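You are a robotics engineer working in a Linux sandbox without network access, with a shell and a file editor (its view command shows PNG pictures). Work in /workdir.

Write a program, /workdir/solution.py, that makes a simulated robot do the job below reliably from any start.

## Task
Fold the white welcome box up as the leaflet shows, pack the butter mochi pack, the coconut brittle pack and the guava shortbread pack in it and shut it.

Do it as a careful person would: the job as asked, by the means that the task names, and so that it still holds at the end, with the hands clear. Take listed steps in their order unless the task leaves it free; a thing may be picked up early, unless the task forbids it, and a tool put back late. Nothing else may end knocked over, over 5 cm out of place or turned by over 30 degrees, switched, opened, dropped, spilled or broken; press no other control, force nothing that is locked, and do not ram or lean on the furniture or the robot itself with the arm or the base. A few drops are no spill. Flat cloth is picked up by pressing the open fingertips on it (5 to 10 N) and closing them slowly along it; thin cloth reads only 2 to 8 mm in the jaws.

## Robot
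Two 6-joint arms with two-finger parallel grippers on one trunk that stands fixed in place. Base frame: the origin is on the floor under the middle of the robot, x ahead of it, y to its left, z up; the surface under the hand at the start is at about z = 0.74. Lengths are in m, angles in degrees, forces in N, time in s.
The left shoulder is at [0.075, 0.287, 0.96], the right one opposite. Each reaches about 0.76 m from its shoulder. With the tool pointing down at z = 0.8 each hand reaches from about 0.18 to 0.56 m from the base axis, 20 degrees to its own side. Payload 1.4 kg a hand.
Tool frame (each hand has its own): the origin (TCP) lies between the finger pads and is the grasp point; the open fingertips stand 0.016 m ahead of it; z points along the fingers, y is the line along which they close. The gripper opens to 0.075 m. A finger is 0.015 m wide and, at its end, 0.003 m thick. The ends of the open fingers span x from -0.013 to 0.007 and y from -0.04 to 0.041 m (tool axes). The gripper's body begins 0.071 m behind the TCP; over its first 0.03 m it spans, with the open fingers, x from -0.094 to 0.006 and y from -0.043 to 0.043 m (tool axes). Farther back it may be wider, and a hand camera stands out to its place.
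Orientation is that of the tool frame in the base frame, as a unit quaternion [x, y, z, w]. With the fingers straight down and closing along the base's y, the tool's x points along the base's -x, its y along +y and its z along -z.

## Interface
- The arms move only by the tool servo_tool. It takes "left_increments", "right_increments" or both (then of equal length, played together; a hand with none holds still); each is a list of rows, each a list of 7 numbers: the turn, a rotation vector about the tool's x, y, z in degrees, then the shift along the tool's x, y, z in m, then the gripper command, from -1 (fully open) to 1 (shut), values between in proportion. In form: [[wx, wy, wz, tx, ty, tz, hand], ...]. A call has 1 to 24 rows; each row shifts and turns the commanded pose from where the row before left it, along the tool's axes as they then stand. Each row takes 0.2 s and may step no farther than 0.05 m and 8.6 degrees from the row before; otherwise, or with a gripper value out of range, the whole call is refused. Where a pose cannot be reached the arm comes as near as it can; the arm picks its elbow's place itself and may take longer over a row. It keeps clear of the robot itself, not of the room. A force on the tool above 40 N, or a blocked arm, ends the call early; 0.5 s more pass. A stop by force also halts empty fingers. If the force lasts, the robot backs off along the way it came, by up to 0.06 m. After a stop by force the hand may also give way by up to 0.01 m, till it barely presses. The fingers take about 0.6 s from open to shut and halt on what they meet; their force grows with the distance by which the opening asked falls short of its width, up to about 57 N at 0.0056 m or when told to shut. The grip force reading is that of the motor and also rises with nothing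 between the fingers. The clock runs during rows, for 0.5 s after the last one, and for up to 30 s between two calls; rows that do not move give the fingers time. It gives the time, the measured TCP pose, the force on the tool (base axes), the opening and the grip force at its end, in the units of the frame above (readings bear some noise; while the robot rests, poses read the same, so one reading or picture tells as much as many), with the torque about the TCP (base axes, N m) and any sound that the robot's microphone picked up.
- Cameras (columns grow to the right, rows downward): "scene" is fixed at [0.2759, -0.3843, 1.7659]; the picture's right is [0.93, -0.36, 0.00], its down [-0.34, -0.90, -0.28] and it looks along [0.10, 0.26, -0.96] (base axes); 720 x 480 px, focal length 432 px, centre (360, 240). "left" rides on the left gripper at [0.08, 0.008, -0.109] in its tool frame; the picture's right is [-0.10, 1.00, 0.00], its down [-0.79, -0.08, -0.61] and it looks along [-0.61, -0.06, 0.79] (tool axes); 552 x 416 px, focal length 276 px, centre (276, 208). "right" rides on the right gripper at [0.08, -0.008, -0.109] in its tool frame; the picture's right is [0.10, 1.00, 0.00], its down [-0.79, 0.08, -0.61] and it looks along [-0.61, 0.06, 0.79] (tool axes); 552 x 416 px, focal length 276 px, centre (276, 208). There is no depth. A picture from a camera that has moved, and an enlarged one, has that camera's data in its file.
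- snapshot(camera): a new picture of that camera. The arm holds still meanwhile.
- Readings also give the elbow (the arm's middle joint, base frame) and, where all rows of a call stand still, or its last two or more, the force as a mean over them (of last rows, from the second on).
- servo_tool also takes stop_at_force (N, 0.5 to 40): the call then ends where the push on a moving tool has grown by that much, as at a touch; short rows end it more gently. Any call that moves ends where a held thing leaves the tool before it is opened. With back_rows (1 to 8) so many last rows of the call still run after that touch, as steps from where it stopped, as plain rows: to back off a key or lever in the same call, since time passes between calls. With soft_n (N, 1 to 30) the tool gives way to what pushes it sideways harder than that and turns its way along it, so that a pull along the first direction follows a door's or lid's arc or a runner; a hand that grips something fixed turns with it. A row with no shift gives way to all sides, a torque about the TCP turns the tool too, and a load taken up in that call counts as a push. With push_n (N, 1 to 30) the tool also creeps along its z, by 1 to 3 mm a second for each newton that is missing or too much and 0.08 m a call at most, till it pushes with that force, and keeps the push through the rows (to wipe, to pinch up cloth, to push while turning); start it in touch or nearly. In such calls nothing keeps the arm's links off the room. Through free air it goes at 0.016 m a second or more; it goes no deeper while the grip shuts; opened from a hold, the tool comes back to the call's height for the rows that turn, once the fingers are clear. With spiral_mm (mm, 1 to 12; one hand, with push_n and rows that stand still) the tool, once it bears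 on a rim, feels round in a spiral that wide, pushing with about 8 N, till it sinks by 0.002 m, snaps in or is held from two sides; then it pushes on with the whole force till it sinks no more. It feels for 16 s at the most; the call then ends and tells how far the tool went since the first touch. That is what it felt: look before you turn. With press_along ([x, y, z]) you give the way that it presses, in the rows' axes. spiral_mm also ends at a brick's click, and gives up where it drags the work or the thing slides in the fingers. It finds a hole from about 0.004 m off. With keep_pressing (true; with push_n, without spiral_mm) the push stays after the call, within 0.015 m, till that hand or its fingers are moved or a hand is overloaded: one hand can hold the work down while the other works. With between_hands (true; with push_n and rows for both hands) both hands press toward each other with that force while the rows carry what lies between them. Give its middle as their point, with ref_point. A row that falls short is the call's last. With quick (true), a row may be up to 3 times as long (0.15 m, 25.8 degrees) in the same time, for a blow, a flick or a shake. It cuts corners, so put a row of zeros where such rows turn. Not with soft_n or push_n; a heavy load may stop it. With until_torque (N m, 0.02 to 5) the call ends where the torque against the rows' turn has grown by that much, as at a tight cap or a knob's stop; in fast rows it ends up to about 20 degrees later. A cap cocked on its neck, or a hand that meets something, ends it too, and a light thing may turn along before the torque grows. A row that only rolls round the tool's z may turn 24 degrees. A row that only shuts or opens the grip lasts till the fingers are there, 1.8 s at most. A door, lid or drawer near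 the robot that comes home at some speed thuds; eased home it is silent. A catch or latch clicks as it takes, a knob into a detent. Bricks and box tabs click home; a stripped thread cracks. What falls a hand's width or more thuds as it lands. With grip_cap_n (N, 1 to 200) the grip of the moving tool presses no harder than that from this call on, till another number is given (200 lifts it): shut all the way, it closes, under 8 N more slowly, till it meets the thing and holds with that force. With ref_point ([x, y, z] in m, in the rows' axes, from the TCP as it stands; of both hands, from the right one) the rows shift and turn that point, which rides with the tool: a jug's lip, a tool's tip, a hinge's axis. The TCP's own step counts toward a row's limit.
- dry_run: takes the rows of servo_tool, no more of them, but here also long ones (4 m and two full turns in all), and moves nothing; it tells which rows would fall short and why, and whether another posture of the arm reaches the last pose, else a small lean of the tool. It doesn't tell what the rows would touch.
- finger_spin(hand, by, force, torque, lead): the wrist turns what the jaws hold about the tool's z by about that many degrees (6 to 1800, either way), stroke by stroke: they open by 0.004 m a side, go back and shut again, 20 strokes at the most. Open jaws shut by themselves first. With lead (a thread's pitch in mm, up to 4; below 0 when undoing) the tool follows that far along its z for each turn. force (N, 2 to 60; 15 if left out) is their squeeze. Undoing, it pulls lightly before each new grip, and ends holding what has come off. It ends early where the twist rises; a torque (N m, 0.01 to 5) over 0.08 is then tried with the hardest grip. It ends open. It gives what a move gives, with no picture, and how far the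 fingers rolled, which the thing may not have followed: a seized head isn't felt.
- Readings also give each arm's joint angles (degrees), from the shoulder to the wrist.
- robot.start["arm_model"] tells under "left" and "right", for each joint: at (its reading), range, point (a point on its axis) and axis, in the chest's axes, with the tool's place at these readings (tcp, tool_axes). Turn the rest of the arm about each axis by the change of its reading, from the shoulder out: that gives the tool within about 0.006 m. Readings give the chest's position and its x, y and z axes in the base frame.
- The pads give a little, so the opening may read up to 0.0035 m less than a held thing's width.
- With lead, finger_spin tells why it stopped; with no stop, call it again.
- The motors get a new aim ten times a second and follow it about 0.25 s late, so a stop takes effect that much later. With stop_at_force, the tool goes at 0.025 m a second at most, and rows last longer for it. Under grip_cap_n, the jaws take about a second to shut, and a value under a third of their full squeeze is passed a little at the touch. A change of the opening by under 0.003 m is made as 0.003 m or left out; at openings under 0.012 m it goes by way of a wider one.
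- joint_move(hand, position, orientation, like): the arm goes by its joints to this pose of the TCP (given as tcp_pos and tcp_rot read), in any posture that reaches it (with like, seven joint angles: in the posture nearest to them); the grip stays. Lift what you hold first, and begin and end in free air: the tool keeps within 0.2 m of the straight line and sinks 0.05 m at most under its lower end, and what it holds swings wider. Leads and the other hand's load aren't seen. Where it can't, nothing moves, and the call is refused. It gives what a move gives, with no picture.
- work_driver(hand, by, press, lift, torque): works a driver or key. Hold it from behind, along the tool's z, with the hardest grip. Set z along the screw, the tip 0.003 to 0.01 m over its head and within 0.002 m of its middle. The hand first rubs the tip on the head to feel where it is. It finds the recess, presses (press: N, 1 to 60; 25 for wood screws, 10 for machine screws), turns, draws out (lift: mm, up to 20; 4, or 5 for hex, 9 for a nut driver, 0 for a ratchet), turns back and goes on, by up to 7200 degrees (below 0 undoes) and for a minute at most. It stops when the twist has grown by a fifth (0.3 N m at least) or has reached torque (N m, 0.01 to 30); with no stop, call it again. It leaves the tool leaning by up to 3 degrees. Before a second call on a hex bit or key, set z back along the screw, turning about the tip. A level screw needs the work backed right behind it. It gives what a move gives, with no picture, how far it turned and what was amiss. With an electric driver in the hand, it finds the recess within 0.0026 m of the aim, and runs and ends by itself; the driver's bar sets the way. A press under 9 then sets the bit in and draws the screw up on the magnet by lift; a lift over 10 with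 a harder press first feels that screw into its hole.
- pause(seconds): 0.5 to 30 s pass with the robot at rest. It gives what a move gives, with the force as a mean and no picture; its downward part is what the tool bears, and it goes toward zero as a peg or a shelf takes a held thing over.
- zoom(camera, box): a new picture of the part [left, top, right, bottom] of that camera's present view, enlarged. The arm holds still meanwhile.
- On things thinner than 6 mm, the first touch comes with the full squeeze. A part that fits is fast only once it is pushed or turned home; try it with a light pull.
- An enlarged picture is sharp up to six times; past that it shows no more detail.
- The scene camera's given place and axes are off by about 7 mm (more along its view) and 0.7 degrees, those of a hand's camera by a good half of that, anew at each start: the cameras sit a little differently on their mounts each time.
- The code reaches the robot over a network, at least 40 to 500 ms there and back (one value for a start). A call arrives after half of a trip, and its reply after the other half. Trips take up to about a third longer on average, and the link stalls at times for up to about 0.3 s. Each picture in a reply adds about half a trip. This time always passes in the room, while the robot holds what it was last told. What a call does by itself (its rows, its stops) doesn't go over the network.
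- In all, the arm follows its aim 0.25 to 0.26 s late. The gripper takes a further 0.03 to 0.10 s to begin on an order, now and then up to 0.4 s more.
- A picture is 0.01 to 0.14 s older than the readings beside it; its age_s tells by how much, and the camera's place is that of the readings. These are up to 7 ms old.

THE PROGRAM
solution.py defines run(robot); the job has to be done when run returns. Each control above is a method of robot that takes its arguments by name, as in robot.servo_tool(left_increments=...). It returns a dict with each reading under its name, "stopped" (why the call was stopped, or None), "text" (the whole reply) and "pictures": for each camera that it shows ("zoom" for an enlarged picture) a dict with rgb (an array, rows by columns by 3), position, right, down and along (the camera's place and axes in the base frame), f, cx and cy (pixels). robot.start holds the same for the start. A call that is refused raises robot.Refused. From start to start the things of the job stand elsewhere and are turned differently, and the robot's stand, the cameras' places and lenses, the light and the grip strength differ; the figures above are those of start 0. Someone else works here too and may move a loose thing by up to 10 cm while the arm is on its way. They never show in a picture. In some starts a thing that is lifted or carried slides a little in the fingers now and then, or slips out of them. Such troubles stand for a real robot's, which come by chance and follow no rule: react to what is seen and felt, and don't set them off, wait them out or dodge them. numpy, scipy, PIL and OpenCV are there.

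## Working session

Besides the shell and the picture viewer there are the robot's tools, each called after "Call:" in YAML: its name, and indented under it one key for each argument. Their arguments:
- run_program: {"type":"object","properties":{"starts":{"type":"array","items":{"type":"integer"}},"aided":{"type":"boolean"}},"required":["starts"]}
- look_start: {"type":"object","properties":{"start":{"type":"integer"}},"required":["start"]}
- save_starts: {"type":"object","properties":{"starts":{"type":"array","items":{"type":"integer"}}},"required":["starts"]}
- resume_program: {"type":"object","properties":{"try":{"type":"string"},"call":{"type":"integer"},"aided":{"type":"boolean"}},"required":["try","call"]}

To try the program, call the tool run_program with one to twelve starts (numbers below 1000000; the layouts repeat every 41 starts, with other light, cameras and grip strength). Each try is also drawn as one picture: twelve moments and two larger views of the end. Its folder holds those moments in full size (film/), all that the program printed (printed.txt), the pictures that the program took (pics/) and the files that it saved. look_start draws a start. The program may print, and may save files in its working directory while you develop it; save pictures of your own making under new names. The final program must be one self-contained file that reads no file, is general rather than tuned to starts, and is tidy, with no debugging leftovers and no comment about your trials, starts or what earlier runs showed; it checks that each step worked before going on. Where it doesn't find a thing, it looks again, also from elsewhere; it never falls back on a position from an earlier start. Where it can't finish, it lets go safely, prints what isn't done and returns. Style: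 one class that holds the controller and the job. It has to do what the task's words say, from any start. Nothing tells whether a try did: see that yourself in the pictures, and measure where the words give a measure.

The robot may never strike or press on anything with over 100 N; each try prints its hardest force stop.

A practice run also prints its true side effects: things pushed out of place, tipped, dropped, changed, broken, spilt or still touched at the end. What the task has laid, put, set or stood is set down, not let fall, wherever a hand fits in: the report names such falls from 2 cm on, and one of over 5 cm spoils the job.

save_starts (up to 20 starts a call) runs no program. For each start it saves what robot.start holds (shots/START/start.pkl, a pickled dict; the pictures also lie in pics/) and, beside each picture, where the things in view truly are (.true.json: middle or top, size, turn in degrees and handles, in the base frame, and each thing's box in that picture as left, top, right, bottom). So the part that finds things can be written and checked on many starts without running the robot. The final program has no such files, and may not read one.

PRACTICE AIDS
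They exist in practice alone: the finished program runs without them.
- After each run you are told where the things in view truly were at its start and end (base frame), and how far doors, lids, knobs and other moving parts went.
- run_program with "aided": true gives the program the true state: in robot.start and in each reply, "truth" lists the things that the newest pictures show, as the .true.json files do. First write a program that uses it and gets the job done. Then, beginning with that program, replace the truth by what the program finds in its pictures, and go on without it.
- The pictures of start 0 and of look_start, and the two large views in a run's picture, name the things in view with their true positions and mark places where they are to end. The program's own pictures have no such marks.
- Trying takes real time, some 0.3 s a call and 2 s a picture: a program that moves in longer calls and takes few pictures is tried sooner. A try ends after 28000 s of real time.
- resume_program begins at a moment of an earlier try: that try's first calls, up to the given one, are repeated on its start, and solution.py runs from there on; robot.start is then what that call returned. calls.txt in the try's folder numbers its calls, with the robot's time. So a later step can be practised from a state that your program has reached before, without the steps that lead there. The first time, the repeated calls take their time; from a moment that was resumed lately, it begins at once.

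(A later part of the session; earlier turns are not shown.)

```bash
cd /workdir; sed -n 1,400p dev/box.py
```

```text
from arms import *


def finger_points():
    """Points on the two shut fingers, in the tool's axes, from the middle of their tips."""
    back = np.arange(0, 0.07, 0.002)
    return np.array([(x, side * (0.003 + 0.21 * b), -b) for b in back
                     for x in (0.007, -0.008 - 0.7 * b) for side in (-1, 1)])


def gripper_points(opening):
    """Points on the gripper and its camera (mm), in the tool's axes, from the middle of the fingertips."""
    fingers = [(x, side * (opening / 2 + 3 + 0.21 * b), -b) for b in range(0, 90, 3)
               for x in np.linspace(7, -10 - 0.9 * b, 5) for side in (-1, 1)]
    return np.array(fingers + [(x, y, -112) for x in range(40, 101, 5) for y in (-22, 22)])


def pack_pose(place, grip, up=0.0):
    """The tool's pose for a pack at this place; the grip is its pitch, its lean and its shift along the pack."""
    pitch, lean, shift = grip
    axes = turn(UP, place[2])
    rot = axes @ spin([lean, 0, 0]) @ spin([0, pitch, 0]) @ frame(-UP, np.array([1.0, 0, 0]))
    height = max(7, 3 + 30 * abs(sin(lean))) + 7 * abs(sin(pitch)) + up
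    return (np.r_[place[:2], height] + axes @ [shift, 0, 0]) * MM + UP * TABLE - rot[:, 2] * TIP, rot


def vantages(name):
    """Two spots from which a crease's angle shows well: over it, and well inside it."""
    _, (_, y), (across, along), _ = CREASES[name]
    if across:
        return [(across * x, min(y + 85, 250), 90) for x in (95, -38)]
    return [(0, y - along * inside, 0) for inside in (15, 130)]


class Box(Arms):
    def pinch(self, name, over, dwell, bias):
        """Pins a panel's parent with one finger and works the panel up with the other.

        A low panel is taken by its free edge and rocked up; one that stands is folded over and held there.
        On a flat one both fingers must touch down, one on the card and one on the desk: the bias tilts the hand."""
        hand = "right"
        _, point, outward, depth = CREASES[name]
        angle = self.angle(name)
        flat, low = angle < 9, angle < 45
        near = self.along(*outward)[0] < -0.7
        inset = 14 if flat else min(66 - depth * max(cos(angle - 8), 0), depth + 8)
        opening = depth + 23 if flat else 75
        level = bias - np.degrees(CARD / opening) if flat else 0
        steepest = 32 if near else 38 if flat else 44

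        def pose(lean, width, pitch, side, up=0.0):
            inward = -self.along(*outward)
            axis = np.cross(UP, inward)
            rot = turn(axis, lean) @ turn(inward, pitch) @ frame(-UP, side * axis)
            middle = self.at(*point, CARD + up) + (inward * inset - turn(axis, lean) @ inward * width / 2) * MM
            return middle - rot @ [0.007 if side * pitch < 0 else -0.008 if pitch else 0, 0, TIP], rot

        def ease(grip):
            ends = pose(level, opening, *grip, 15), pose(steepest, depth, *grip)
            return min(self.room(hand, ends), 4) - abs(grip[0]) / 20 + 0.01 * self.room(hand, ends[:1])

        pitches = (0, 8, -8) if flat else (0, 12, -12, 24, -24)
        grip = max(((pitch, side) for pitch in pitches for side in (1, -1)), key=ease)
        self.approach(hand, lambda: pose(level, opening, *grip, 4), opening)
        self.touch(hand)
        load, pivot = 25, self.at(*point, CARD) - self.along(*outward) * inset * MM
        borne = self.bearing(hand, *pose(level, opening, *grip), -self.force(hand)[2] * UP, pivot)
        up = (self.command[hand][0] - borne[0])[2] / MM
        self.note(name, grip, "ease %.1f up %.1f" % (ease(grip), up))

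        def pressed(lean, width, shove=0.0, short=0.0):
            """The tool leant about its pinned finger, with the jaws told to close this much past the width."""
            push = -load * UP - shove * self.along(*outward)
            return (*self.bearing(hand, *pose(lean, width, *grip, up), push, pivot), width - short)

        def press(*step, gain=0.15, **options):
            nonlocal up
            self.move(hand, [pressed(*step)], **options)
            up = np.clip(up - gain * (load - self.force(hand)[2]), -8, 12)
            self.trace(name, step[0])

        for count in (4, 1):
            press(level, opening, gain=0.3, count=count, grip_cap_n=200)
        if low:
            lean = level
            for _ in range(8):
                before = self.width(hand)
                press(lean, before - 2, 0, 8, count=2, grip_cap_n=14)
                if before - self.width(hand) < 1:
                    if before < opening - 5 or not flat:
                        break
                    lean += 0.8
            pinned, leans = self.width(hand) - depth * cos(angle), np.linspace(0, steepest - level, 9)[1:]
            rises = np.minimum(depth * sin(angle) + pinned * sin(leans), depth)
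            widths = pinned * cos(leans) + np.sqrt(depth ** 2 - rises ** 2) - leans / 9
            shorts = np.minimum(8, widths - pinned * sin(over) / sin(over - leans))
            self.move(hand, [pressed(level + lean, width, 5, short) for lean, width, short in zip(leans, widths, shorts)],
                      sweep=4.5)
            lean = steepest
        else:
            for bend in np.linspace(30, over, 8):
                x, z = 0.75 * depth * cos(bend) + inset, 0.75 * depth * sin(bend) - CARD
                x = max(x, 9)
                lean = np.clip(np.degrees(np.arctan2(z, x)), 0, steepest)
                press(lean, x / cos(lean), np.interp(bend, (50, 110, 150, 175), (0, 9, 9, 5)), count=2, grip_cap_n=30)
        self.wait(4 if low else dwell)
        self.trace(name, 99)
        load = 16
        self.move(hand, [pressed(lean, width, 2) for width in np.linspace(self.width(hand), 75, 11)[1:]], grip_cap_n=200)
        self.lift(hand, 20)
        self.measure(hand, vantages(name), {name: (max(int(angle) - 12, -2), int(0.66 * over) + 8, 2)})
        print()

    def crease(self, name, x, over, dwell, rest):
        """With the box at this x, folds a panel up from the desk and bends it over, so that it stays standing."""
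        for attempt, bias in enumerate((-0.5, -1.3, 0.3) * 4):
            self.station(x, 25 if attempt else 10)
            self.pinch(name, over, dwell, bias)
            if self.angle(name) > rest:
                return
        raise RuntimeError("the %s would not fold up" % name)

    def station(self, x, within=10):
        """Brings the box to this x in its row, square to the robot as soon as it has a wall to be moved by."""
        centre = np.array([x, self.row])
        if self.angle("right side") > 55:
            self.carry(centre, 180, within)
        else:
            self.slide(centre, max(within, 18))

    def slide(self, centre, within):
        """Slides the flat blank over the table with two fingertips pressed on its base."""
        hand = "right"
        for _ in range(3):
            if np.linalg.norm(centre - self.shape[:2] * MM) < within * MM:
                return
            self.approach(hand, lambda: (self.at(25, 0, 8) + UP * TIP, frame(-UP, self.along(1, 0))), 75)
            self.touch(hand)
            p, rot = self.pose(hand)
            way = np.r_[centre - self.shape[:2] * MM, 0]
            length = np.linalg.norm(way) / MM
            twist = np.clip(wrap(180 - self.shape[2]), -0.3 * length, 0.3 * length)
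            self.move(hand, [self.bearing(hand, p, rot, -20 * UP)])
            self.move(hand, [self.bearing(hand, p + way * s, turn(UP, twist * s) @ rot, 12 * unit(way) - 20 * UP)
                             for s in np.linspace(0, 1.1, 7)], count=2)
            self.trace("right side", 0)
            self.shape[:3] += *(self.pose(hand)[0] - p)[:2] / MM, twist / 2
            self.lift(hand, 80)
            self.look(hand)

    def carry(self, centre, yaw, within):
        """Moves the box over the table by the side wall that faces the robot."""
        hand = "right"

        def poses(side):
            way, twist = np.r_[centre - self.shape[:2] * MM, 0], wrap(yaw - self.shape[2])
            p, middle = self.at(88.5, 0, 18) + UP * TIP, self.at(0, 0)
            return [(middle + way * s + turn(UP, twist * s) @ (p - middle),
                     turn(UP, twist * s) @ frame(-UP, self.along(0, side))) for s in np.linspace(0, 1, 6)]

        for _ in range(3):
            if np.linalg.norm(centre / MM - self.shape[:2]) < within and abs(wrap(yaw - self.shape[2])) < within / 2:
                return
            side = max((1, -1), key=lambda side: self.room(hand, poses(side)))
            self.approach(hand, lambda: (poses(side)[0][0] + self.along(1, 0) * 6 * MM, poses(side)[0][1]), 40)
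            self.move(hand, [(*poses(side)[0], 0)], count=6, grip_cap_n=25)
            if self.width(hand) > 1:
                self.move(hand, poses(side), step=0.012, sweep=4)
                self.follow(hand, poses(side)[-1:], tries=3, sink=0)
                self.shape[:3] = *centre / MM, yaw
            self.jaws(hand, 30, count=2, grip_cap_n=200)
            self.lift(hand, 50)
            self.measure(hand, vantages("right side")[1:], {"right side": (50, 104, 2)})

    def apart(self, hand, poses, least):
        """An orientation, leaning away from the other hand, with which all of poses(orientation) are in reach."""
        side = 1 if hand == "right" else -1
        away = unit((poses(np.eye(3))[0][0] - self.shoulder(hand)) * [1, 1, 0])
        best = -np.inf, None
        for more in range(0, 56, 4):
            rot = frame(self.along(0, side) * -np.tan(np.radians(least)) + away * np.tan(np.radians(more)) - UP,
                        self.along(1, 0))
            way = poses(rot)
            spare = self.room(hand, [(way[0][0] + UP * 45 * MM, way[0][1])] + way)
            if spare > best[0]:
                best = spare + 1, rot
            if spare > 8:
                break
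        return best[1]

    def hold(self, hand, x, y):
        """Pins the base to the table with the shut fingers."""
        def pose(rot):
            return self.at(x, y, CARD + 5) - rot[:, 2] * TIP, rot

        rot = self.apart(hand, lambda rot: [pose(rot)], 18)
        self.approach(hand, lambda: pose(rot), 0)
        self.touch(hand)
        self.bear_down(hand)
        self.trace("right side", 0, hand)

    def withdraw(self, hand):
        """Takes a hand up and out of the other one's way."""
        if self.pose(hand)[0][2] < 0.86:
            self.lift(hand, 70)
        p = self.at(40, 230 if hand == "right" else -320, 200)
        self.hover(hand, p, frame(-UP, self.along(1, 0)), self.opening[hand])

    def bend_over(self, name, over):
        """Pushes a standing side over and down with the shut right fingers, so that it springs back to square."""
        hand, first, depth = "right", min(self.angle(name) - 8, 80), CREASES[name][3]

        def pose(angle, rot, clear=0.0):
            hinge, out, _, normal = self.panel(name, angle)
            radius, points = depth - np.interp(angle, (70, 135), (18, 12)), finger_points() @ rot.T
            points = points[points @ out < (depth + 1 - radius) * MM + max(0, np.min(points @ out))]
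            tip = hinge + (self.along(0, 1) * 50 + out * radius - normal * (CARD / 2 + clear)) * MM
            return tip - normal * np.max(points @ normal) - rot[:, 2] * TIP, rot

        angles = np.linspace(first, 135, 6)[1:]
        rot = self.apart(hand, lambda rot: [pose(first, rot, 7)] + [pose(a, rot) for a in angles], 10)
        self.approach(hand, lambda: pose(first, rot, 7), 0)
        self.follow(hand, [pose(a, rot) for a in angles])
        lead = 0.0
        for angle, push in np.linspace((135, 6), (over, 22), 8)[1:]:
            _, out, _, normal = self.panel(name, angle)
            p, lateral = pose(angle, rot)[0], min(push + 2, 18)
            self.move(hand, [self.bearing(hand, p + out * lead, rot, normal * [lateral, lateral, push])], count=2)
            lead = np.clip(lead + 0.5 * (p - self.pose(hand)[0]) @ out, -8 * MM, 8 * MM)
            self.trace(name, angle)
            self.note("%.0f" % (lead / MM))
        self.wait(4)
        self.move(hand, [pose(a, rot, 4) for a in (135, 110, 92)], count=2)
        self.lift(hand)
        front, back = (ear for ear in CREASES if CREASES[ear][0] == name)
        self.measure(hand, vantages(name), {name: (64, 108, 2), back: (-60, 10, 4)})
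        self.shape = self.bent({front: self.angle(back)})
        print()

    def fold_ear(self, name, hand, dwell):
        """Sweeps an ear in and far past square with the shut fingers, while the other hand holds the base.

        The fingers push low and rise as they go, or the ear's corner would dig into the card below."""
        wall, (side, end), _, length = CREASES[name]
        sign = np.sign(side)

        def pose(angle, clear=0.0):
            height = np.interp(angle, (-5, 70, 150), (9, 25, 11))
            radius = np.interp(angle, (30, 90), (length - 10, 38))
            hinge = self.at(sign * (88 + 45 * cos(self.angle(wall)) * (1 if clear else 0.4)), end, height)
            fold = turn(UP, sign * np.sign(end) * angle)
            out, normal = fold @ self.along(0, end), fold @ self.along(-sign, 0)
            rot = turn(self.along(1, 0), -12 * np.sign(end)) @ frame(-UP, self.along(1, 0))
            if sign > 0:
                rot = rot @ turn(UP, -np.sign(end) * np.interp(angle, (30, 150), (-45, 0)))
            else:
                rot = turn(self.along(0, 1), np.interp(angle, (70, 125), (0, 25))) @ rot
            tip = hinge + out * radius * MM
            for _ in range(3):
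                rot = self.eased(hand, tip, rot, 7)
                points = finger_points() @ rot.T
                points = points[points[:, 2] < (48 - height if clear else 42 - height) * MM]
                tip = (hinge + out * (radius * MM - np.mean(points @ out))
                       - normal * ((CARD / 2 + clear) * MM + np.max(points @ normal)))
            return tip - rot[:, 2] * TIP, rot

        first = min(self.angle(name) - 5, 80)
        angles = np.r_[np.arange(first + 20, 152, 24), 160, 160]
        self.approach(hand, lambda: pose(first, 9), 0)
        self.note("pitch", *["%.0f" % np.degrees(np.arcsin(pose(a)[1][:, 2] @ self.along(-1, 0))) for a in angles[:5]])
        if self.follow(hand, [pose(a) for a in angles], most=12):
            self.wait(dwell)
            self.move(hand, [pose(a, 4) for a in (120, 85)])
        self.lift(hand, 50)
        self.measure(hand, [(np.clip(side, -20, 65), 1.7 * end, 0)], {name: (-60, 112, 2)})
        print()

    def front_pose(self, u, z, lean, width, pitch):
        """The left tool with its inner fingertip u inside the front crease and z over the table."""
        rot = turn(self.along(0, 1), pitch) @ turn(self.along(1, 0), lean) @ frame(-UP, self.along(1, 0))
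        inner = np.sign(rot[:, 1] @ self.along(0, 1)) * rot[:, 1]
        return self.at(0, u - 91.5, z) - inner * width / 2 * MM - rot[:, 2] * TIP, rot, width

    def front_way(self, rows):
        """The left tool's poses for rows of front_pose, pitched outward as far as the arm needs to reach them."""
        for pitch in range(0, 44, 4):
            way = [self.front_pose(*row, pitch) for row in rows]
            if self.room("left", way) > 7:
                break
        return way

    def wall_grip(self, y, out=0.0):
        """The right tool's pose for gripping the side wall that faces the robot."""
        p = self.at(88.5 + out, y, 18) + UP * TIP
        return p, max((frame(-UP, self.along(0, side)) for side in (1, -1)), key=lambda rot: self.room("right", [(p, rot)]))

    def fold_sides(self):
        self.survey(PACKS)
        rows = [row for row in self.shape[1] - np.arange(0, 41, 10) if row == self.shape[1] or row > -250]
        self.row = max(rows, key=lambda row: min(self.gap(np.array([400, row, 180])), 6)) * MM
        self.note("row", self.row)
        self.crease("right side", min(0.45, self.shape[0] * MM), 135, 4, 62)
        self.crease("left side", 0.40, 135, 4, 62)

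    def square_sides(self):
        """Bends both sides far over, while the left hand holds the base, so that they stand square."""
        self.station(np.interp(self.row, (-0.26, -0.19), (0.385, 0.415)))
        for name, x in (("right side", 0), ("left side", 42)):
            self.withdraw("right")
            if self.holder:
                self.lift("left")
            self.hold("left", x, -40)
            for over in (157, 162, 166):
                self.bend_over(name, over)
                if self.angle(name) > 89:
                    break
            if self.angle(name) < 82:
                raise RuntimeError("the %s would not stand square" % name)

    def fold_ears(self):
        for end, pusher, dwell, rest in (("back", "right", 3, 83), ("front", "left", 0.5, 76)):
            if end == "front":
                self.withdraw("left")
                self.hold("right", 0, 40)
            for name in ("right %s ear" % end, "left %s ear" % end):
                for _ in range(4):
                    self.fold_ear(name, pusher, dwell)
                    if self.angle(name) > rest:
                        break
                else:
                    raise RuntimeError("the %s would not fold in" % name)
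        self.withdraw("right")
        self.shape = self.bent({side: min(self.angle(side), 87) for side in ("right side", "left side")})

    def reach_under(self):
        """Tips the tray back by its near wall and slips the left fingers under the inner wall's free end."""
        rows = [(-116, 30, 53, 0), (-92, 29, 53, 0), (-70, 29, 53, 0), (-69, 46, 46, 0), (-58, 60, 38, 0), (-38, 72, 33, 0),
                (-20, 76, 30, 0), (-60, 62, 38, 0), (-110, 55, 40, 0)]
        self.station(np.interp(self.row, (-0.26, -0.19), (0.385, 0.415)), 35)
        self.hover("left", *self.front_way(rows)[0])
        self.look("left")
        way = self.front_way(rows)
        self.approach("right", lambda: self.wall_grip(0, 2), 45)
        p, rot = self.wall_grip(0)
        self.move("right", [(p, rot, 0)], count=6, grip_cap_n=30)
        hinge, tilt = self.at(0, 91.5), turn(self.along(1, 0), -13)
        self.move("right", [(hinge + tilt @ (p - hinge) + UP * 3 * MM, tilt @ rot)], count=5)
        self.state()
        self.travel("left", *way[0])
        self.follow("left", way[1:3])
        self.move("right", [(p, rot)], count=5)
        self.follow("left", way[3:7])
        self.wait(4)
        self.move("left", way[7:])
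        self.jaws("right", 40, count=2, grip_cap_n=200)
        self.lift("right")
        self.measure("left", [(0, -170, 0)], {"front wall": (0, 70, 2)})

    def roll(self, rows):
        """Takes the inner wall over the ears along these rows, clamps it to the front wall and draws it down."""
        hand = "left"
        rows = rows + [(21, 34, 17, 45), (18, 23, 10, 37), (16, 13, 4, 32), (15, 6, 2, 30), (15, 18, 2, 30)]
        self.withdraw(hand)
        self.hold("right", 0, 45)
        self.hover(hand, *self.front_way(rows)[0])
        self.glance(hand, "front wall")
        *way, high = self.front_way(rows)
        self.approach(hand, lambda: way[0], way[0][2])
        self.follow(hand, way[1:-5])
        self.follow(hand, way[-5:], limit=0)
        self.jaws(hand, 4, count=7)
        self.trace("wall top", 0, hand)
        for _ in range(3):
            if "click" not in self.heard:
                self.draw_down(*high[:2])
        self.jaws(hand, 30, count=3, grip_cap_n=200)
        self.lift(hand)
        self.withdraw(hand)
        self.lift("right")
        self.shape = self.bent({"front wall": 90, "wall top": 85, "inner wall": 92, "right side": 90, "left side": 90,
                                "right front ear": 90, "left front ear": 90})

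    def draw_down(self, p, rot):
        """Bears down on the clamped walls and eases the grip till the fingers slip and drag the inner one along."""
        hand = "left"
        self.jaws(hand, 16, count=3, grip_cap_n=200)
        self.move(hand, [(p, rot, 16), (p, rot, 0)], count=4)
        self.trace("wall top", 101, hand)
        for cap in [22] * 8 + [18] * 3 + [15, 15, 12, 12, 9, 9, 6, 6]:
            self.shift(hand, -UP * 2.5 * MM * (self.force(hand)[2] < 21), grip_cap_n=cap)
            self.trace("wall top", cap, hand)
            if "click" in self.heard or self.pose(hand)[0][2] < p[2] - 11 * MM:
                break
        self.move(hand, [(self.pose(hand)[0] - UP * 2 * MM, rot)])

    def seat(self):
        """Presses the wall top down, so that the tabs go right home."""
        hand = "right"
        rot = turn(self.along(1, 0), -7) @ frame(-UP, self.along(0, 1))
        self.approach(hand, lambda: (self.at(0, -84.5, 57) - rot[:, 2] * TIP, rot), 0)
```

```bash
cd /workdir; sed -n 400,790p dev/box.py
```

```text
        self.approach(hand, lambda: (self.at(0, -84.5, 57) - rot[:, 2] * TIP, rot), 0)
        self.touch(hand)
        p = self.pose(hand)[0]
        for load in (14, 22):
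            self.move(hand, [self.bearing(hand, p, rot, -load * UP)], count=2)
            self.trace("wall top", load)
        self.lift(hand)

    def roll_front(self):
        """Stands the front wall up and rolls the inner wall over till its tabs click; again if it springs back."""
        angle, self.heard = self.angle("front wall"), ""
        rows = [(-104 * cos(angle) - 14, 100 * sin(angle) - 10, 42, 0), (-58, 60, 38, 0), (-41, 72, 31, 20),
                (-21, 79, 28, 50), (-1, 80, 28, 58), (17, 76, 28, 58), (30, 66, 28, 58), (30, 54, 26, 56), (24, 44, 23, 52)]
        for _ in range(4):
            if self.angle("wall top") > 30:
                rows = [(-12, 76, 30, 75), (10, 76, 30, 75), (35, 72, 30, 70), (46, 64, 30, 58), (38, 52, 26, 50), (27, 42, 21, 46)]
            self.roll(rows)
            self.seat()
            if "click" in self.heard:
                self.shape = self.bent({"wall top": 93, "inner wall": 86})
                return
            self.shape = self.bent({"front wall": 50, "wall top": 54, "inner wall": 57})
        raise RuntimeError("the front wall's tabs did not click home")

    # ---------------------------------------------------------------- packing

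    def spot_packs(self, view):
        """Notes the places of the packs that a view shows plainly, and gives their names."""
        found = {name: find_pack(view, name) for name in PACKS}
        seen = {name: place for name, (place, share) in found.items() if share > 0.75}
        self.places.update(seen)
        return set(seen)

    def survey(self, names):
        """Looks for these packs with the left hand from several sides, and last with the scene camera."""
        missing = set(names)
        for x, y, roll in ((0.47, 270, 0), (0.34, 270, 0), (0.44, 330, 60), (0.44, 170, -60), (0.44, 60, 0), (0.32, 130, 0)):
            spot = np.array([x, (self.shape[1] + y) * MM, 0.94])
            self.hover("left", spot, frame(-UP, turn(UP, roll) @ [-1, 0, 0]), 75)
            missing -= self.spot_packs(self.view("left"))
            if not missing:
                break
        self.park("left")
        if missing:
            missing -= self.spot_packs(self.overview(np.array([0.45, 0.0, TABLE]), (300, 380)))
        if missing:
            raise RuntimeError("the %s is not to be seen" % " and the ".join(missing))

    def gap(self, goal):
        """How near (mm) the flat blank comes to the packs on its way to this place and turn."""
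        way = np.linspace(self.shape[:3], goal, 8)
        rims = np.vstack([RIM_PLACE @ turn(UP, yaw)[:2, :2].T + (x, y) for x, y, yaw in way])
        return min(outside(pack_corners(*entry)[:4, :2], rims).min() for entry in self.places.items())

    def footprint(self, name):
        """The corners of a pack in the box's frame (mm)."""
        return (pack_corners(name, self.places[name])[:4, :2] - self.shape[:2]) @ self.axes()[:2, :2]

    def stowed(self, name):
        """Whether a pack lies square in the box, clear of where the lid's wings and flap will go."""
        x, y = self.footprint(name).T
        return np.abs(x).max() < 75 and -82 < y.min() and y.max() < 90 and np.ptp(y) < PACKS[name][0][0] + 20

    def slot(self, name):
        """The places where a pack is lowered into the box, behind those that lie there, and to which it nudges them up."""
        others = [other for other in PACKS if other != name and self.stowed(other)]
        behind = max([-75] + [self.footprint(other)[:, 1].max() for other in others])
        front = max(-66, -71 + sum(PACKS[other][0][0] + 6.5 for other in others))
        half = PACKS[name][0][0] / 2
        ys = min(behind + 18 + half, 80 - half), max(front, behind - 4) + half
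        return [np.r_[self.at(-3, min(y, ys[0]))[:2] / MM, self.shape[2]] for y in ys]

    def clearance(self, name, pose, opening):
        """How far (mm) the gripper stays from the box and from the packs other than this one."""
        points = (pose[0] + pose[1][:, 2] * TIP) / MM + gripper_points(opening) @ pose[1].T
        gaps = []
        for panel, rot, shift in zip(PANELS, *layout(self.shape)):
            local = (points - shift) @ rot
            gaps.append(np.maximum(outside(outline(panel), local[:, :2]), np.abs(local[:, 2] - CARD / 2) - CARD / 2).min())
        for other in set(PACKS) - {name}:
            corners = pack_corners(other, self.places[other])
            gaps.append(np.maximum(outside(corners[:4, :2], points[:, :2]), points[:, 2] - corners[4, 2]).min())
        return min(gaps)

    def pack_way(self, start, goal, grip):
        """The tool's poses that carry a pack from place to place: low over the desk, higher over the box's walls."""
        places = np.linspace(start, goal, 3 + int(max(np.linalg.norm((goal - start)[:2]) / 25, abs(goal - start)[2] / 20)))
        near = np.array([outside(pack_corners(next(iter(PACKS)), place)[:4, :2], self.walls()).min() < 35
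                         or np.linalg.norm(place[:2] - self.shape[:2]) < 100 for place in places])
        return [pack_pose(place, grip, 61 if high else 32) for place, high in zip(places, near)]

    def walls(self):
        """Points (mm) along the tray's walls."""
        return np.array([self.at(*point)[:2] / MM for s in range(-90, 91, 10) for point in ((s, -92), (s, 90), (88, s), (-88, s))])

    def route(self, name, hand, goals, pitches, leans=(0,), skews=(0,)):
        """The plainest way for this hand to take a pack to one of the goals: hand, grip, start, end and opening.

        Jaws that come down askew turn the pack as they shut."""
        width, best = PACKS[name][0][0], (np.inf, None)
        choices = [(np.abs(choice) @ [0.1, 0.3, 0.12, 0.14], *choice)
                   for choice in itertools.product(pitches, leans, (0, -21, 21), skews)]
        for (cost, *grip, skew), flip in itertools.product(sorted(choices), (0, 180)):
            start, opening = self.places[name] + [0, 0, flip], width + 18 + abs(skew) / 2
            start += grip[2] * (turn(UP, start[2]) - turn(UP, start[2] + skew))[:, 0] + [0, 0, skew]
            first = pack_pose(start, grip, self.floor(name))
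            if cost >= best[0] or self.room(hand, [first, pack_pose(start, grip, 32)]) < 4:
                continue
            free = self.clearance(name, first, opening)
            for (rank, goal), around in itertools.product(enumerate(goals if free > -2 else []), (0, 180)):
                twist = (goal[2] - start[2] + 90) % 180 - 90
                end = np.r_[goal[:2], start[2] + twist - around * np.sign(twist)]
                last, total = pack_pose(end, grip, CARD), cost + 0.8 * max(0, 6 - free) + abs(end - start)[2] / 180 + rank / 6
                if (total < best[0] and self.room(hand, [last]) > 4 and self.clearance(name, last, width + 2) > 1
                        and self.room(hand, [first, *self.pack_way(start, end, grip), last]) > 3):
                    best = total, (hand, grip, start, end, opening)
        return best[1]

    def plan(self, name):
        """A route for a pack: into the box, or else to the free strip before it, which both hands reach."""
        stages = []
        for y, x in itertools.product((-150, -136, -200), (0, -50, 50, -100)):
            stage = np.r_[self.at(x, y)[:2] / MM, self.shape[2]]
            rim = np.linspace(*pack_corners(name, stage)[[[0, 3], [1, 2]], :2], 9).reshape(-1, 2)
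            gaps = [outside(pack_corners(other, self.places[other])[:4, :2], rim).min() for other in set(PACKS) - {name}]
            if min(gaps) > 14 and np.linalg.norm(self.places[name][:2] - stage[:2]) > 25:
                stages.append(stage)
        ways = [(hand, self.slot(name)[:1], (0, 10, -10, 20)) for hand in ("right", "left")]
        ways += [(hand, stages, (0, 12, -12, 24, -24, 34, 44), (0, 10, -10), (0, 22, -22)) for hand in HANDS]
        return next(filter(None, (self.route(name, *way) for way in ways)), None)

    def floor(self, name):
        """How high over the desk a pack lies (mm)."""
        return CARD * (np.abs(self.footprint(name).mean(0)).max() < 80)

    def transfer(self, name, hand, grip, start, end, opening):
        """Takes a pack with a light grip and sets it down at the end of its route."""
        width = PACKS[name][0][0]
        self.travel(hand, *pack_pose(start, grip, 34 + 8 * self.floor(name)), opening)
        self.follow(hand, [pack_pose(start, grip, self.floor(name) + up) for up in (28, 22, 10, 0)])
        self.move(hand, [(*self.command[hand], 0)], count=8, grip_cap_n=5)
        self.note("held %.1f" % self.width(hand), self.reading[hand + "_grip_force"])
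        if abs(self.width(hand) - width) < 6 and self.move(hand, self.pack_way(start, end, grip), step=0.015, sweep=5):
            ends = [end]
            if np.linalg.norm(end[:2] - self.shape[:2]) < 90:
                self.glance(hand)
                ends = [np.r_[place[:2], end[2] + (place[2] - end[2] + 90) % 180 - 90] for place in self.slot(name)]
            way = [(ends[0], up) for up in (61, 45, 28)] * (len(ends) - 1) + [(ends[0], 12), (ends[-1], 6)]
            self.follow(hand, [pack_pose(place, grip, up) for place, up in way], tries=2)
            self.follow(hand, [pack_pose(ends[-1], grip, 2 * (len(ends) - 1) - 0.5)], tries=2)
            self.note("w %.1f F %.0f" % (self.width(hand), self.force(hand)[2]))
            self.places[name] = ends[-1]
        self.jaws(hand, min(75, max(self.width(hand), width) + 7), count=4)
        self.lift(hand, 70)

    def find(self, hand, name, rot):
        """Looks for a pack from over its last place, or from as near as the upright hand comes; else all around."""
        out = np.r_[self.places[name][:2] * MM, 0] - self.shoulder(hand)
        short = max(0, np.linalg.norm(out) - 0.47)
        spot = self.shoulder(hand) + out - unit(out) * short + UP * (0.865 + short / 2)
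        self.hover(hand, spot, frame(-UP, -out if short > 0.05 else rot[:, 0]), 75)
        view = self.view(hand)
        if np.linalg.norm(self.places[name][:2] - self.shape[:2]) < 90:
            self.glance(hand)
        if name not in self.spot_packs(view):
            self.aside("right")
            self.survey([name])

    def pack(self):
        """Puts the packs in the box in their order; one that blocks the way goes first."""
        self.station(0.43, 15)
        self.park("right")
        self.survey(PACKS)
        for _ in range(24):
            left = [name for name in PACKS if not self.stowed(name)]
            name, plan = next(((name, plan) for name in left for plan in [self.plan(name)] if plan), (None, None))
            if not plan:
                break
            hand, grip, start = plan[:3]
            self.note(name, hand, grip, start, plan[3])
            self.aside("left" if hand == "right" else "right")
            self.find(hand, name, pack_pose(start, grip)[1])
            plan = self.plan(name)
            if plan and plan[0] == hand and np.linalg.norm(self.places[name][:2] - start[:2]) < 30:
                self.transfer(name, *plan)
                self.find(hand, name, self.command[hand][1])
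                self.note(self.footprint(name).mean(0))
                print()
        if left:
            raise RuntimeError("the %s could not be packed" % " and the ".join(left))

    def aside(self, hand):
        """Parks a hand unless it is far from the box and the packs."""
        if self.pose(hand)[0][1] * (1 if hand == "left" else -1) < 0.36:
            self.park(hand)

    # ---------------------------------------------------------------- shutting

    def fold_flap(self):
        self.row = np.clip(-0.08, self.shape[1] * MM + 0.05, self.shape[1] * MM + 0.12)
        self.aside("left")
        self.crease("lid flap", 0.41, 98, 5, 53)

    def fold_wings(self):
        self.crease("left lid wing", 0.41, 164, 3, 89)
        self.crease("right lid wing", 0.44, 164, 3, 89)

    def lid_point(self, wall, lid, x, s, out):
        """A point s from the lid's crease and so far out from its inner face, at these angles."""
        rot, shift = (part[PANELS.index("lid")] for part in layout(self.bent({"back wall": wall, "lid": lid})))
        return (rot @ [x, CREASES["lid"][1][1] + s, CARD / 2 + out] + shift) * MM

    def measure_lid(self):
        """Gives the sum of the back wall's and the lid's angles: 180 when the box is shut.

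        A shut lid's rims lie on the tray's, so it is the packs that tell whether the box is open."""
        self.hover("right", self.at(40, -10, 290), frame(-UP, self.along(1, 0)), 75, 0.99)
        if len(self.spot_packs(self.look("right", "back wall"))) > 1:
            ranges = {"back wall": (0, 72, 4), "lid": (0, 64, 2)}
            self.shape = self.bent({"back wall": min(self.angle("back wall"), 46), "lid": min(self.angle("lid"), 54)})
        else:
            ranges = {"back wall": (78, 95, 4), "lid": (50, 100, 2)}
        self.measure("right", [(50, 30, 0), (50, 190, 0)], ranges, 290)
        return self.angle("back wall") + self.angle("lid")

    def steady(self):
        """Sets the shut left fingers against the front wall, so that the box cannot slide while the lid goes up."""
        rows = [(-18, 35, 40, 0), (-10, 25, 40, 0), (-3, 25, 40, 0)]
        self.approach("left", lambda: self.front_way(rows)[0], 0)
        self.follow("left", self.front_way(rows)[1:])

    def raise_lid(self):
        """Stands the back wall and the lid up by the near wing, which swivels between the fingers, so that they stay raised."""
        hand = "right"

        def pose(wall, lean, tilt):
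            swivel = turn(self.along(1, 0), lean * wall / 85 - wall) @ frame(-UP, self.along(0, 1))
            return self.lid_point(wall, 0, 79, 105, 28), turn(self.along(1, 0), wall) @ turn(self.along(0, 1), tilt) @ swivel

        grips = [(lean, -7) for lean in range(55, 20, -5)] + [(25, 0), (25, 5), (20, 5)]
        for _ in range(3):
            first, angles = self.angle("back wall"), np.linspace(self.angle("back wall"), 85, 7)
            grip = next((grip for grip in grips if self.room(hand, [pose(a, *grip) for a in angles]) > 6), grips[-1])
            self.note("grip", grip)
            self.approach(hand, lambda: pose(first, *grip), 36, 0.87)
            self.jaws(hand, 0, count=5, grip_cap_n=14)
            if self.width(hand) > 1:
                self.follow(hand, [pose(a, *grip) for a in angles[1:]])
                self.wait(4)
                self.follow(hand, [pose(a, *grip) for a in (65, 45)])
            self.jaws(hand, 36, count=3, grip_cap_n=200)
            p, rot = self.command[hand]
            self.move(hand, [(p - rot[:, 2] * 50 * MM, rot)])
            if self.measure_lid() > 25:
                return
        raise RuntimeError("the lid would not stay raised")

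    def lid_pose(self, wall, lid, clear=0.0):
        """The right tool with its shut fingers on the lid's outer face."""
        total = wall + lid
        rot = turn(self.along(1, 0), np.interp(total, (15, 50, 90, 160), (-43, -37, -25, -28))) @ frame(-UP, self.along(1, 0))
        s = np.interp(total, (15, 45, 90, 150), (150, 140, 120, 95))
        hinge = self.lid_point(wall, lid, 0, 0, 0)
        out, normal = unit(self.lid_point(wall, lid, 0, 1, 0) - hinge), unit(self.lid_point(wall, lid, 0, 0, 1) - hinge)
        rot = self.eased("right", hinge + out * s * MM + UP * 0.03, rot)
        near = finger_points() @ rot.T
        near = near[near @ out < (174 - s) * MM + max(0, np.min(near @ out))]
        tip = hinge + out * s * MM - normal * ((CARD / 2 + clear) * MM + np.max(near @ normal))
        return tip - rot[:, 2] * TIP, rot

    def swing_lid(self):
        """Goes under the raised lid with the right fingers and pushes it over, till it stands ajar over the box."""
        hand, wall, lid = "right", self.angle("back wall"), self.angle("lid")
        p, rot = self.lid_pose(wall, lid, 10)
        self.travel(hand, p + self.along(0, 1) * 42 * MM, rot, 0, max(0.91, self.lid_point(wall, lid, 0, 173, 0)[2] + 0.05))
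        self.follow(hand, [(p, rot)])
        way = [self.lid_pose(*angles) for angles in np.linspace((wall, lid), (90, max(lid, 30)), 8)]
        way += [self.lid_pose(90, angle) for angle in (40, 50, 58, 66) if angle > lid]
        self.shape = self.bent({"back wall": 90, "lid": 66})
        return self.follow(hand, way, most=18)

    def tuck_way(self, rows):
        """The left tool's poses for rows of: y and z of the outer fingertip, y of the inner one, the lid's slope under it."""
        def pose(y, z, inner, slope, pitch):
            top = 51.2 + (91.5 - inner) * np.tan(np.radians(slope))
            lean, width = np.degrees(np.arctan2(top - z, inner - y)), np.hypot(top - z, inner - y)
            return self.front_pose(inner + 91.5, top + 7.5 * sin(pitch), lean, width, pitch)

        for pitch in range(0, 44, 4):
            way = [pose(*row, pitch) for row in rows]
            if self.room("left", way) > 7:
                break
        return way

    def tuck(self):
        """One left finger holds the lid down while the other tucks the flap in; the right fingers back the box up."""
        rows = [(-190, 122, -122, 24), (-119, 120, -51, 33), (-118, 104, -48, 26), (-112, 92, -45, 20),
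                (-94, 83, -40, 19), (-84, 76, -34, 18.5), (-74, 72, -28, 18), (-67, 68, -22, 17),
                (-70, 62, -20, 13), (-77, 59, -22, 9), (-88, 60, -26, 4), (-100, 57, -31, 0)]
        p, rot = self.pose("left")
        self.move("left", [(p + UP * 2 * MM, rot), (p - rot[:, 2] * 60 * MM, rot)], count=2)
        self.travel("left", *self.tuck_way(rows)[0], 0.88)
        self.glance("left", "back wall")
        way = self.tuck_way(rows)
        self.follow("left", way[1:4])
        self.state()
        p, rot = self.pose("right")
        self.move("right", [(p + UP * 25 * MM, rot), (p + UP * 25 * MM + self.along(0, 1) * 0.1, rot)])
        rot = self.eased("right", self.at(0, 100, 80), turn(self.along(1, 0), -35) @ frame(-UP, self.along(1, 0)))
        self.follow("right", [(self.at(0, y, z) - rot[:, 2] * TIP, rot) for y, z in ((125, 60), (118, 38), (104, 38), (95, 38))])
        self.state()
        if self.follow("left", way[4:8], tries=2, most=16) and self.follow("left", way[8:], most=20):
            self.wait(8)
        self.state()

    def press_lid(self):
        """Presses a lid that stands a little ajar right down."""
        def way(rot):
            return [(self.at(0, -60, z) - rot[:, 2] * TIP, rot) for z in (100, 85, 70, 60, 54, 50, 47)]

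        rot = self.apart("left", way, 5)
        self.approach("left", lambda: way(rot)[0], 0, 0.87)
        self.follow("left", way(rot)[1:], most=16)
        self.wait(8)

    def shut(self):
        """Raises the lid, swings it over and tucks it in, till it stays shut with the hands clear."""
        total = 0
        self.station(0.43, 25)
        for _ in range(5):
            if total > 155:
                self.press_lid()
            else:
                self.steady()
                if total <= 25:
                    self.raise_lid()
                if self.swing_lid():
                    self.tuck()
            self.lift("left", 70)
            self.park("left", 0.88)
            if total <= 155:
                self.shift("right", self.along(0, 1) * 35 * MM)
                self.lift("right", 80)
            self.park("right", 0.88)
            self.shape = self.bent({"back wall": 90, "lid": 90, "lid flap": 88})
            self.wait(10)
            total = self.measure_lid()
            self.state()
            if total > 173:
                self.park("right", 0.95)
                return
            self.shape = self.bent({"lid flap": 70})
        raise RuntimeError("the lid would not stay shut")

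    # ---------------------------------------------------------------- the job

    def let_go(self):
        """Opens both hands a little where they are and takes them away."""
        for hand in HANDS:
            self.sent[hand], self.command[hand] = self.read(hand), self.pose(hand)
            self.jaws(hand, self.width(hand) + 10, count=4)
            self.lift(hand, 80)
        for hand in HANDS:
            self.park(hand, 0.9)

    def work(self):
        stages = {"folding the box up": (self.find_blank, self.calibrate, self.fold_sides, self.square_sides,
                                         self.fold_ears, self.reach_under, self.roll_front),
                  "packing it": (self.pack,),
                  "shutting it": (self.fold_flap, self.fold_wings, self.shut)}
        for done, steps in enumerate(stages.values()):
            try:
                for step in steps:
                    step()
            except (RuntimeError, self.robot.Refused) as trouble:
                print("Not done: %s (%s)." % (", ".join(list(stages)[done:]), trouble))
                self.let_go()
                return
        print("The box is folded, packed and shut.")
```

```bash
cd /workdir; cat dev/runner.py dev/dbg.py dev/build.py dev/stub_main.py dev/t_pack.py; cat solution.py
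```

```text
from eyes import CREASES, PANELS, HANDS, wrap
import sys, pickle, glob, os, numpy as np
np.set_printoptions(precision=1,suppress=True,linewidth=200)
class Proxy:
    def __init__(s,r): s._r=r; s.n=0; s.start=r.start; s.Refused=r.Refused; s.truth={}; s.eat(r.start); s.last=''
    def eat(s,rep):
        for t in rep.get('truth',[]): s.truth[t['name'].replace('white welcome box','').strip() or 'box']=t
        if 't' in rep: s.t=rep['t']
    def __getattr__(s,k):
        f=getattr(s._r,k)
        def g(**kw):
            s.n+=1; rep=f(**kw); s.eat(rep)
            for pic in rep.get('pictures',{}).values(): s.picture=np.array(pic['rgb'],'u1')
            ex=[l for l in rep.get('text','').split('\n') if k in ('servo_tool','pause') and not l.startswith(tuple(h+x for h in ('left','right') for x in ('_',' joints allow'))+('t:','chest','stops so'))]
            for l in ex:
                l=l.replace('hand out of reach, approached as far as the arm can','').replace('(1 is at the shoulder)','').replace('; the commanded pose is now the measured one','').replace('(the readings are from after the stop)','')
                if 'hardest press' in l: continue
                if l[-50:-30]!=s.last or 'stopped' in l or len(l)<60: print(' >>%d'%s.n,l[:100])
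                s.last=l[-50:-30]
            return rep
        return g
def short(n): return ''.join(w[0] for w in n.split())
class Dev:
    verbose=True
    def note(s,*w):
        if isinstance(w[0],str) and w[0] in HANDS: print(w[1][5:9],end=' ')
        else: print('  ',*w,end='; ')
    def true(s,n): return s.robot.truth.get(n,{}).get('now',0.0)
    def trace(s,name,miss,hand='right'):
        if name is None:
            f=sys._getframe(2); c=f.f_code.co_name
            name=f.f_locals['name'] if c in('bend_over','fold_ear') else 'wall top' if c in('reach_under','roll') else 'descent' if c=='transfer' else 'lid' if c in('raise_lid','swing_lid','tuck','press_lid') else None
        if not s.verbose or name is None: return
        if name=='descent': print('%.0f'%(1000*np.linalg.norm(miss[:2])),end='/'); return
        names={'wall top':('front wall','wall top','inner wall','right side','left side','right front ear','left front ear'),'lid':('back wall','lid','lid flap')}.get(name,(name,)+((CREASES[name][0],) if 'ear' in name else ()))
        a=','.join('%.0f'%s.true(n) for n in names)
        if miss is None: print('| rest',a,s.drift())
        elif isinstance(miss,np.ndarray): print('%s d%.0f F%.0f%s;'%(a,1000*np.linalg.norm(miss),s.force(hand)[2],s.drift()),end=' ')
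        else: print('%d:%s/w%.0f/F%.0f%s'%(miss,a,s.width(hand),s.force(hand)[2],s.drift()),end=' ')
    def truepose(s):
        T=s.robot.truth; return np.r_[np.array(T['box']['centre'][:2])*1000,T['box']['yaw']%360]
    def drift(s):
        b=s.robot.truth['box']; now=np.r_[np.array(b['centre'][:2])*1000,b['yaw']%360]; d=now-getattr(s,'seen',now)
        if np.abs(d).max()<2 and hasattr(s,'seen'): return ''
        s.seen=now; return '<%d,%d,%d>'%tuple(d.round())
    def state(s,tag=''):
        T=s.robot.truth; b=T['box']; s.drift()
        print(tag,'[%d] t%.0f'%(s.robot.n,s.robot.t),b['centre'][:2],b['yaw'],'tilt %d'%b['tilt'] if b['tilt'] else '',' '.join('%s=%.0f'%(short(n),t['now']) for n,t in sorted(T.items()) if abs(t.get('now',0))>1.5))
    cheat=False
    def trueshape(s):
        sh=s.shape.copy(); sh[:3]=s.truepose()
        for k,n in enumerate(CREASES):
            if n in s.robot.truth: sh[3+k]=s.true(n)
        return sh
    def fit(s,view,loose):
        prior=s.shape.copy(); out=super().fit(view,loose); shape,_,share=out
        if 'box' not in s.robot.truth: true=None; print('  look %.2f'%share,shape.round(),end=';')
        else:
            if s.peek or loose: s.robot.snapshot(camera='scene')
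            true=s.trueshape(); d=shape-true; d[2]=wrap(d[2]); print(s.drift(),end='')
            print(' L%s%.0f(%.0f,%.0f,%.0f)'%(view.get('hand','s')[0],100*share,*d[:3]),*['%s=%.0f%+.0f'%(short(n),true[3+k],d[3+k]) for k,n in enumerate(CREASES) if abs(d[3+k])>7 and n not in loose],end=';')
        pickle.dump(dict(views=[{k:v for k,v in view.items() if k not in('light','blue','blind','rgb')}],prior=prior,loose=loose,true=true,found=shape.copy()),open('look%04d.pkl'%s.robot.n,'wb'))
        return out
    peek=False
    def measure(s,hand,spots,ranges,*a):
        super().measure(hand,spots,ranges,*a)
        print(' M',*['%s=%.0f%+.0f'%(short(n),s.true(n),s.angle(n)-s.true(n)) for n in ranges],end=';')
    def spot_packs(s,view):
        seen=super().spot_packs(view)
        pickle.dump(dict(views=[{k:v for k,v in view.items() if k not in('light','blue','blind','rgb')}|{'raw':s.robot.picture}],truth={n:t for n,t in s.robot.truth.items() if 'pack' in n},seen=seen),open('pack%04d.pkl'%s.robot.n,'wb'))
        for n in seen:
            t=s.robot.truth.get(n); p=s.places[n]
            print(' P%s(%d,%d,%d)'%(n[0],*p[:2],p[2]%180)+('e(%d,%d,%d)'%(*(p[:2]-np.array(t['centre'][:2])*1000),(p[2]-t.get('yaw',0))%180-90) if t else ''),end='')
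        return seen
    def view(s,hand):
        v=super().view(hand); v['raw']=s.robot.picture; return v
    def save(s,step):
        d={k:v for k,v in s.__dict__.items() if k!='robot'}; d['_n']=s.robot.n; d['_step']=step; d['_truth']=s.robot.truth
        pickle.dump(d,open('/workdir/ckpt/t%.1f_%s.pkl'%(s.robot.t,key(s.reading)),'wb'))
    def load(s):
        st=s.robot.start; ds=[pickle.load(open(f,'rb')) for f in sorted(glob.glob('/workdir/ckpt/t*.pkl'),key=os.path.getmtime)[::-1] if abs(float(f.split('/t')[-1].split('_')[0])-st['t'])<0.35]
        d=min(ds,key=lambda d:round(sum(np.abs(np.subtract(d['reading'][k],st[k])).sum() for k in ('right_tcp_pos','left_tcp_pos','chest position')),3))
        s.robot.n=d.pop('_n'); step=d.pop('_step'); s.robot.truth={**d.pop('_truth'),**s.robot.truth}; s.__dict__.update(d)
        for a in s.arms.values(): a['range'][2,0]=np.radians(2)
        return step
def key(r): return '%d'%np.random.default_rng().integers(1e6)
def drive(cls,robot,until=None,first=None):
    import traceback
    out=sys.stdout; sys.stdout=open('log.txt','w',buffering=1); p=Proxy(robot); j=None; done=[]
    try:
        if robot.start['t']>0:
            j=cls.__new__(cls); j.robot=p; k=j.load(); names=[f.__name__ for f in j.steps()]
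            k=names.index(first) if first else names.index(k)+1
        else: j=cls(p); k=0
        for f in j.steps()[k:]:
            f(); j.reading=p.pause(seconds=0.5); j.save(f.__name__); j.state('\n== '+f.__name__); done.append('%s@%d'%(f.__name__,p.n))
            if f.__name__==until: break
    except RuntimeError as e: print('FAIL',e); done.append('FAIL %s'%e)
    except Exception: done.append(traceback.format_exc()[-500:]); print(done[-1])
    sys.stdout=out; print(*done)
    if 'box' in p.truth: j.state()
    return j
from eyes import *
import pickle,json,time
np.set_printoptions(precision=1,suppress=True,linewidth=200)
def show(view,shape,text=''):
    im=np.clip(view['rgb']-6,0,255)[...,::-1].astype('u1').copy(); rim=rims(view,shape)
    for p,s in zip(rim['at'],matches(view,rim,4)[1]): cv2.circle(im,tuple((p*8).astype(int).tolist()),7,(0,150,0) if s>0.5 else (0,0,255),-1,cv2.LINE_AA,3)
    cv2.putText(im,text,(4,im.shape[0]-8),0,0.55,(0,255,255),1); return im
def sheet(ims,cols,out='/workdir/pics/t.png',W=None):
    W=W or 1500//cols; H=W*3//4; o=[]
    for k,i in enumerate(ims):
        s=min(W/i.shape[1],H/i.shape[0]); i=cv2.resize(i,None,fx=s,fy=s,interpolation=cv2.INTER_AREA if s<1 else cv2.INTER_CUBIC)
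        c=np.zeros((H,W,3),np.uint8); c[:i.shape[0],:i.shape[1]]=i[:H,:W]; o.append(c)
    while len(o)%cols: o.append(np.zeros_like(o[0]))
    cv2.imwrite(out,np.vstack([np.hstack(o[i:i+cols]) for i in range(0,len(o),cols)]))
def shot(n):
    st=pickle.load(open(f'/workdir/shots/{n}/start.pkl','rb')); T={}
    for c in ('scene','left','right'):
        for t in json.load(open(f'/workdir/shots/{n}/pics/000_{c}.true.json'))['things']: T[t['name'].replace('white welcome box','').strip() or 'box']=t
    return st,T
def loadpic(f):
    p=json.load(open(f[:-4]+'.json')); p['rgb']=cv2.imread(f)[...,::-1]; return p
def loadlook(f):
    d=pickle.load(open(f,'rb'))
    if 'view' in d: d['views']=[{**d['view'],'raw':d['rgb']}]
    d['views']=[{**make_view(dict(rgb=v['raw'],right=v['rot'][:,0],down=v['rot'][:,1],along=v['rot'][:,2],position=v['eye']*MM,f=v['f'],cx=0,cy=0),'hand' in v),**v} for v in d['views']]
    d['view']=d['views'][0]; return d
import re,ast
eyes,arms,box=(open('/workdir/dev/%s.py'%n).read() for n in ('eyes','arms','box'))
a_top,a_cls=arms.split('class Arms:\n'); b_top,b_cls=box.split('class Box(Arms):\n')
a_top=a_top.replace('from eyes import *\n\n',''); b_top=b_top.replace('from arms import *\n\n\n','')
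a_cls=a_cls[:a_cls.index('    def note(self')]
head,rest=eyes.split('\n\n\n# -------------------------------------------------------------------- geometry',1)
src=(head+'\n\n'+a_top.rstrip()+'\n\n\n# -------------------------------------------------------------------- geometry'+rest.rstrip()
     +'\n\n\n# -------------------------------------------------------------------- the gripper\n\n'+b_top
     +'class BoxPacker:\n    """The controller for both arms, and the job. Places in the box\'s frame and openings are in mm, all else in m."""\n\n'
     +a_cls+'    # ---------------------------------------------------------------- folding\n\n'+b_cls.rstrip()
     +'\n\n\ndef run(robot):\n    BoxPacker(robot).work()\n')
src='\n'.join(l for l in src.split('\n') if not re.match(r'\s*(self\.(note|trace|state)\(|print\(\)|self\.fitted)',l) and not l.endswith('# dev'))
ast.parse(src); open('/workdir/dev/final.py','w').write(src); print(len(src.split('\n')),'lines; long:',[i+1 for i,l in enumerate(src.split('\n')) if len(l)>125])
import sys; sys.path.insert(0,'/workdir/dev')
from box import *; from runner import *
class J(Dev,Box):
    def steps(s): return [s.find_blank,s.calibrate,s.fold_sides,s.square_sides,s.fold_ears,s.reach_under,s.roll_front,s.pack,s.fold_flap,s.fold_wings,s.shut]
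def run(robot):
    j=drive(J,robot)
from dbg import *
ims=[]
for n in range(20):
    st,T=shot(n); o=''
    for cam in ('scene','left'):
        v=make_view(st['pictures'][cam],cam!='scene'); im=np.clip(v['rgb']-6,0,255)[...,::-1].astype('u1').copy(); o+=' | '
        for name in PACKS:
            p,sh=find_pack(v,name); t=T.get(name)
            if p is None: o+=' --'; continue
            o+=' %.2f'%sh+('(%d,%d,%d)'%(*(p[:2]-np.array(t['centre'][:2])*1000),(p[2]-t['yaw'])%180-90) if t and 'yaw' in t else '(?)')
            cv2.polylines(im,[cv2.convexHull((pixels(v,pack_corners(name,p))*8).astype(np.int32))],True,(0,0,255),1,cv2.LINE_AA,3)
        if cam=='left': ims.append(im)
    print(n,o)
sheet(ims[:12],4)
import sys; sys.path.insert(0,'/workdir/dev')
from box import *; from runner import *
class J(Dev,Box):
    def sv(s): s.survey(PACKS)
    def steps(s): return [s.find_blank,s.calibrate,s.sv]
def run(robot):
    j=drive(J,robot)
```

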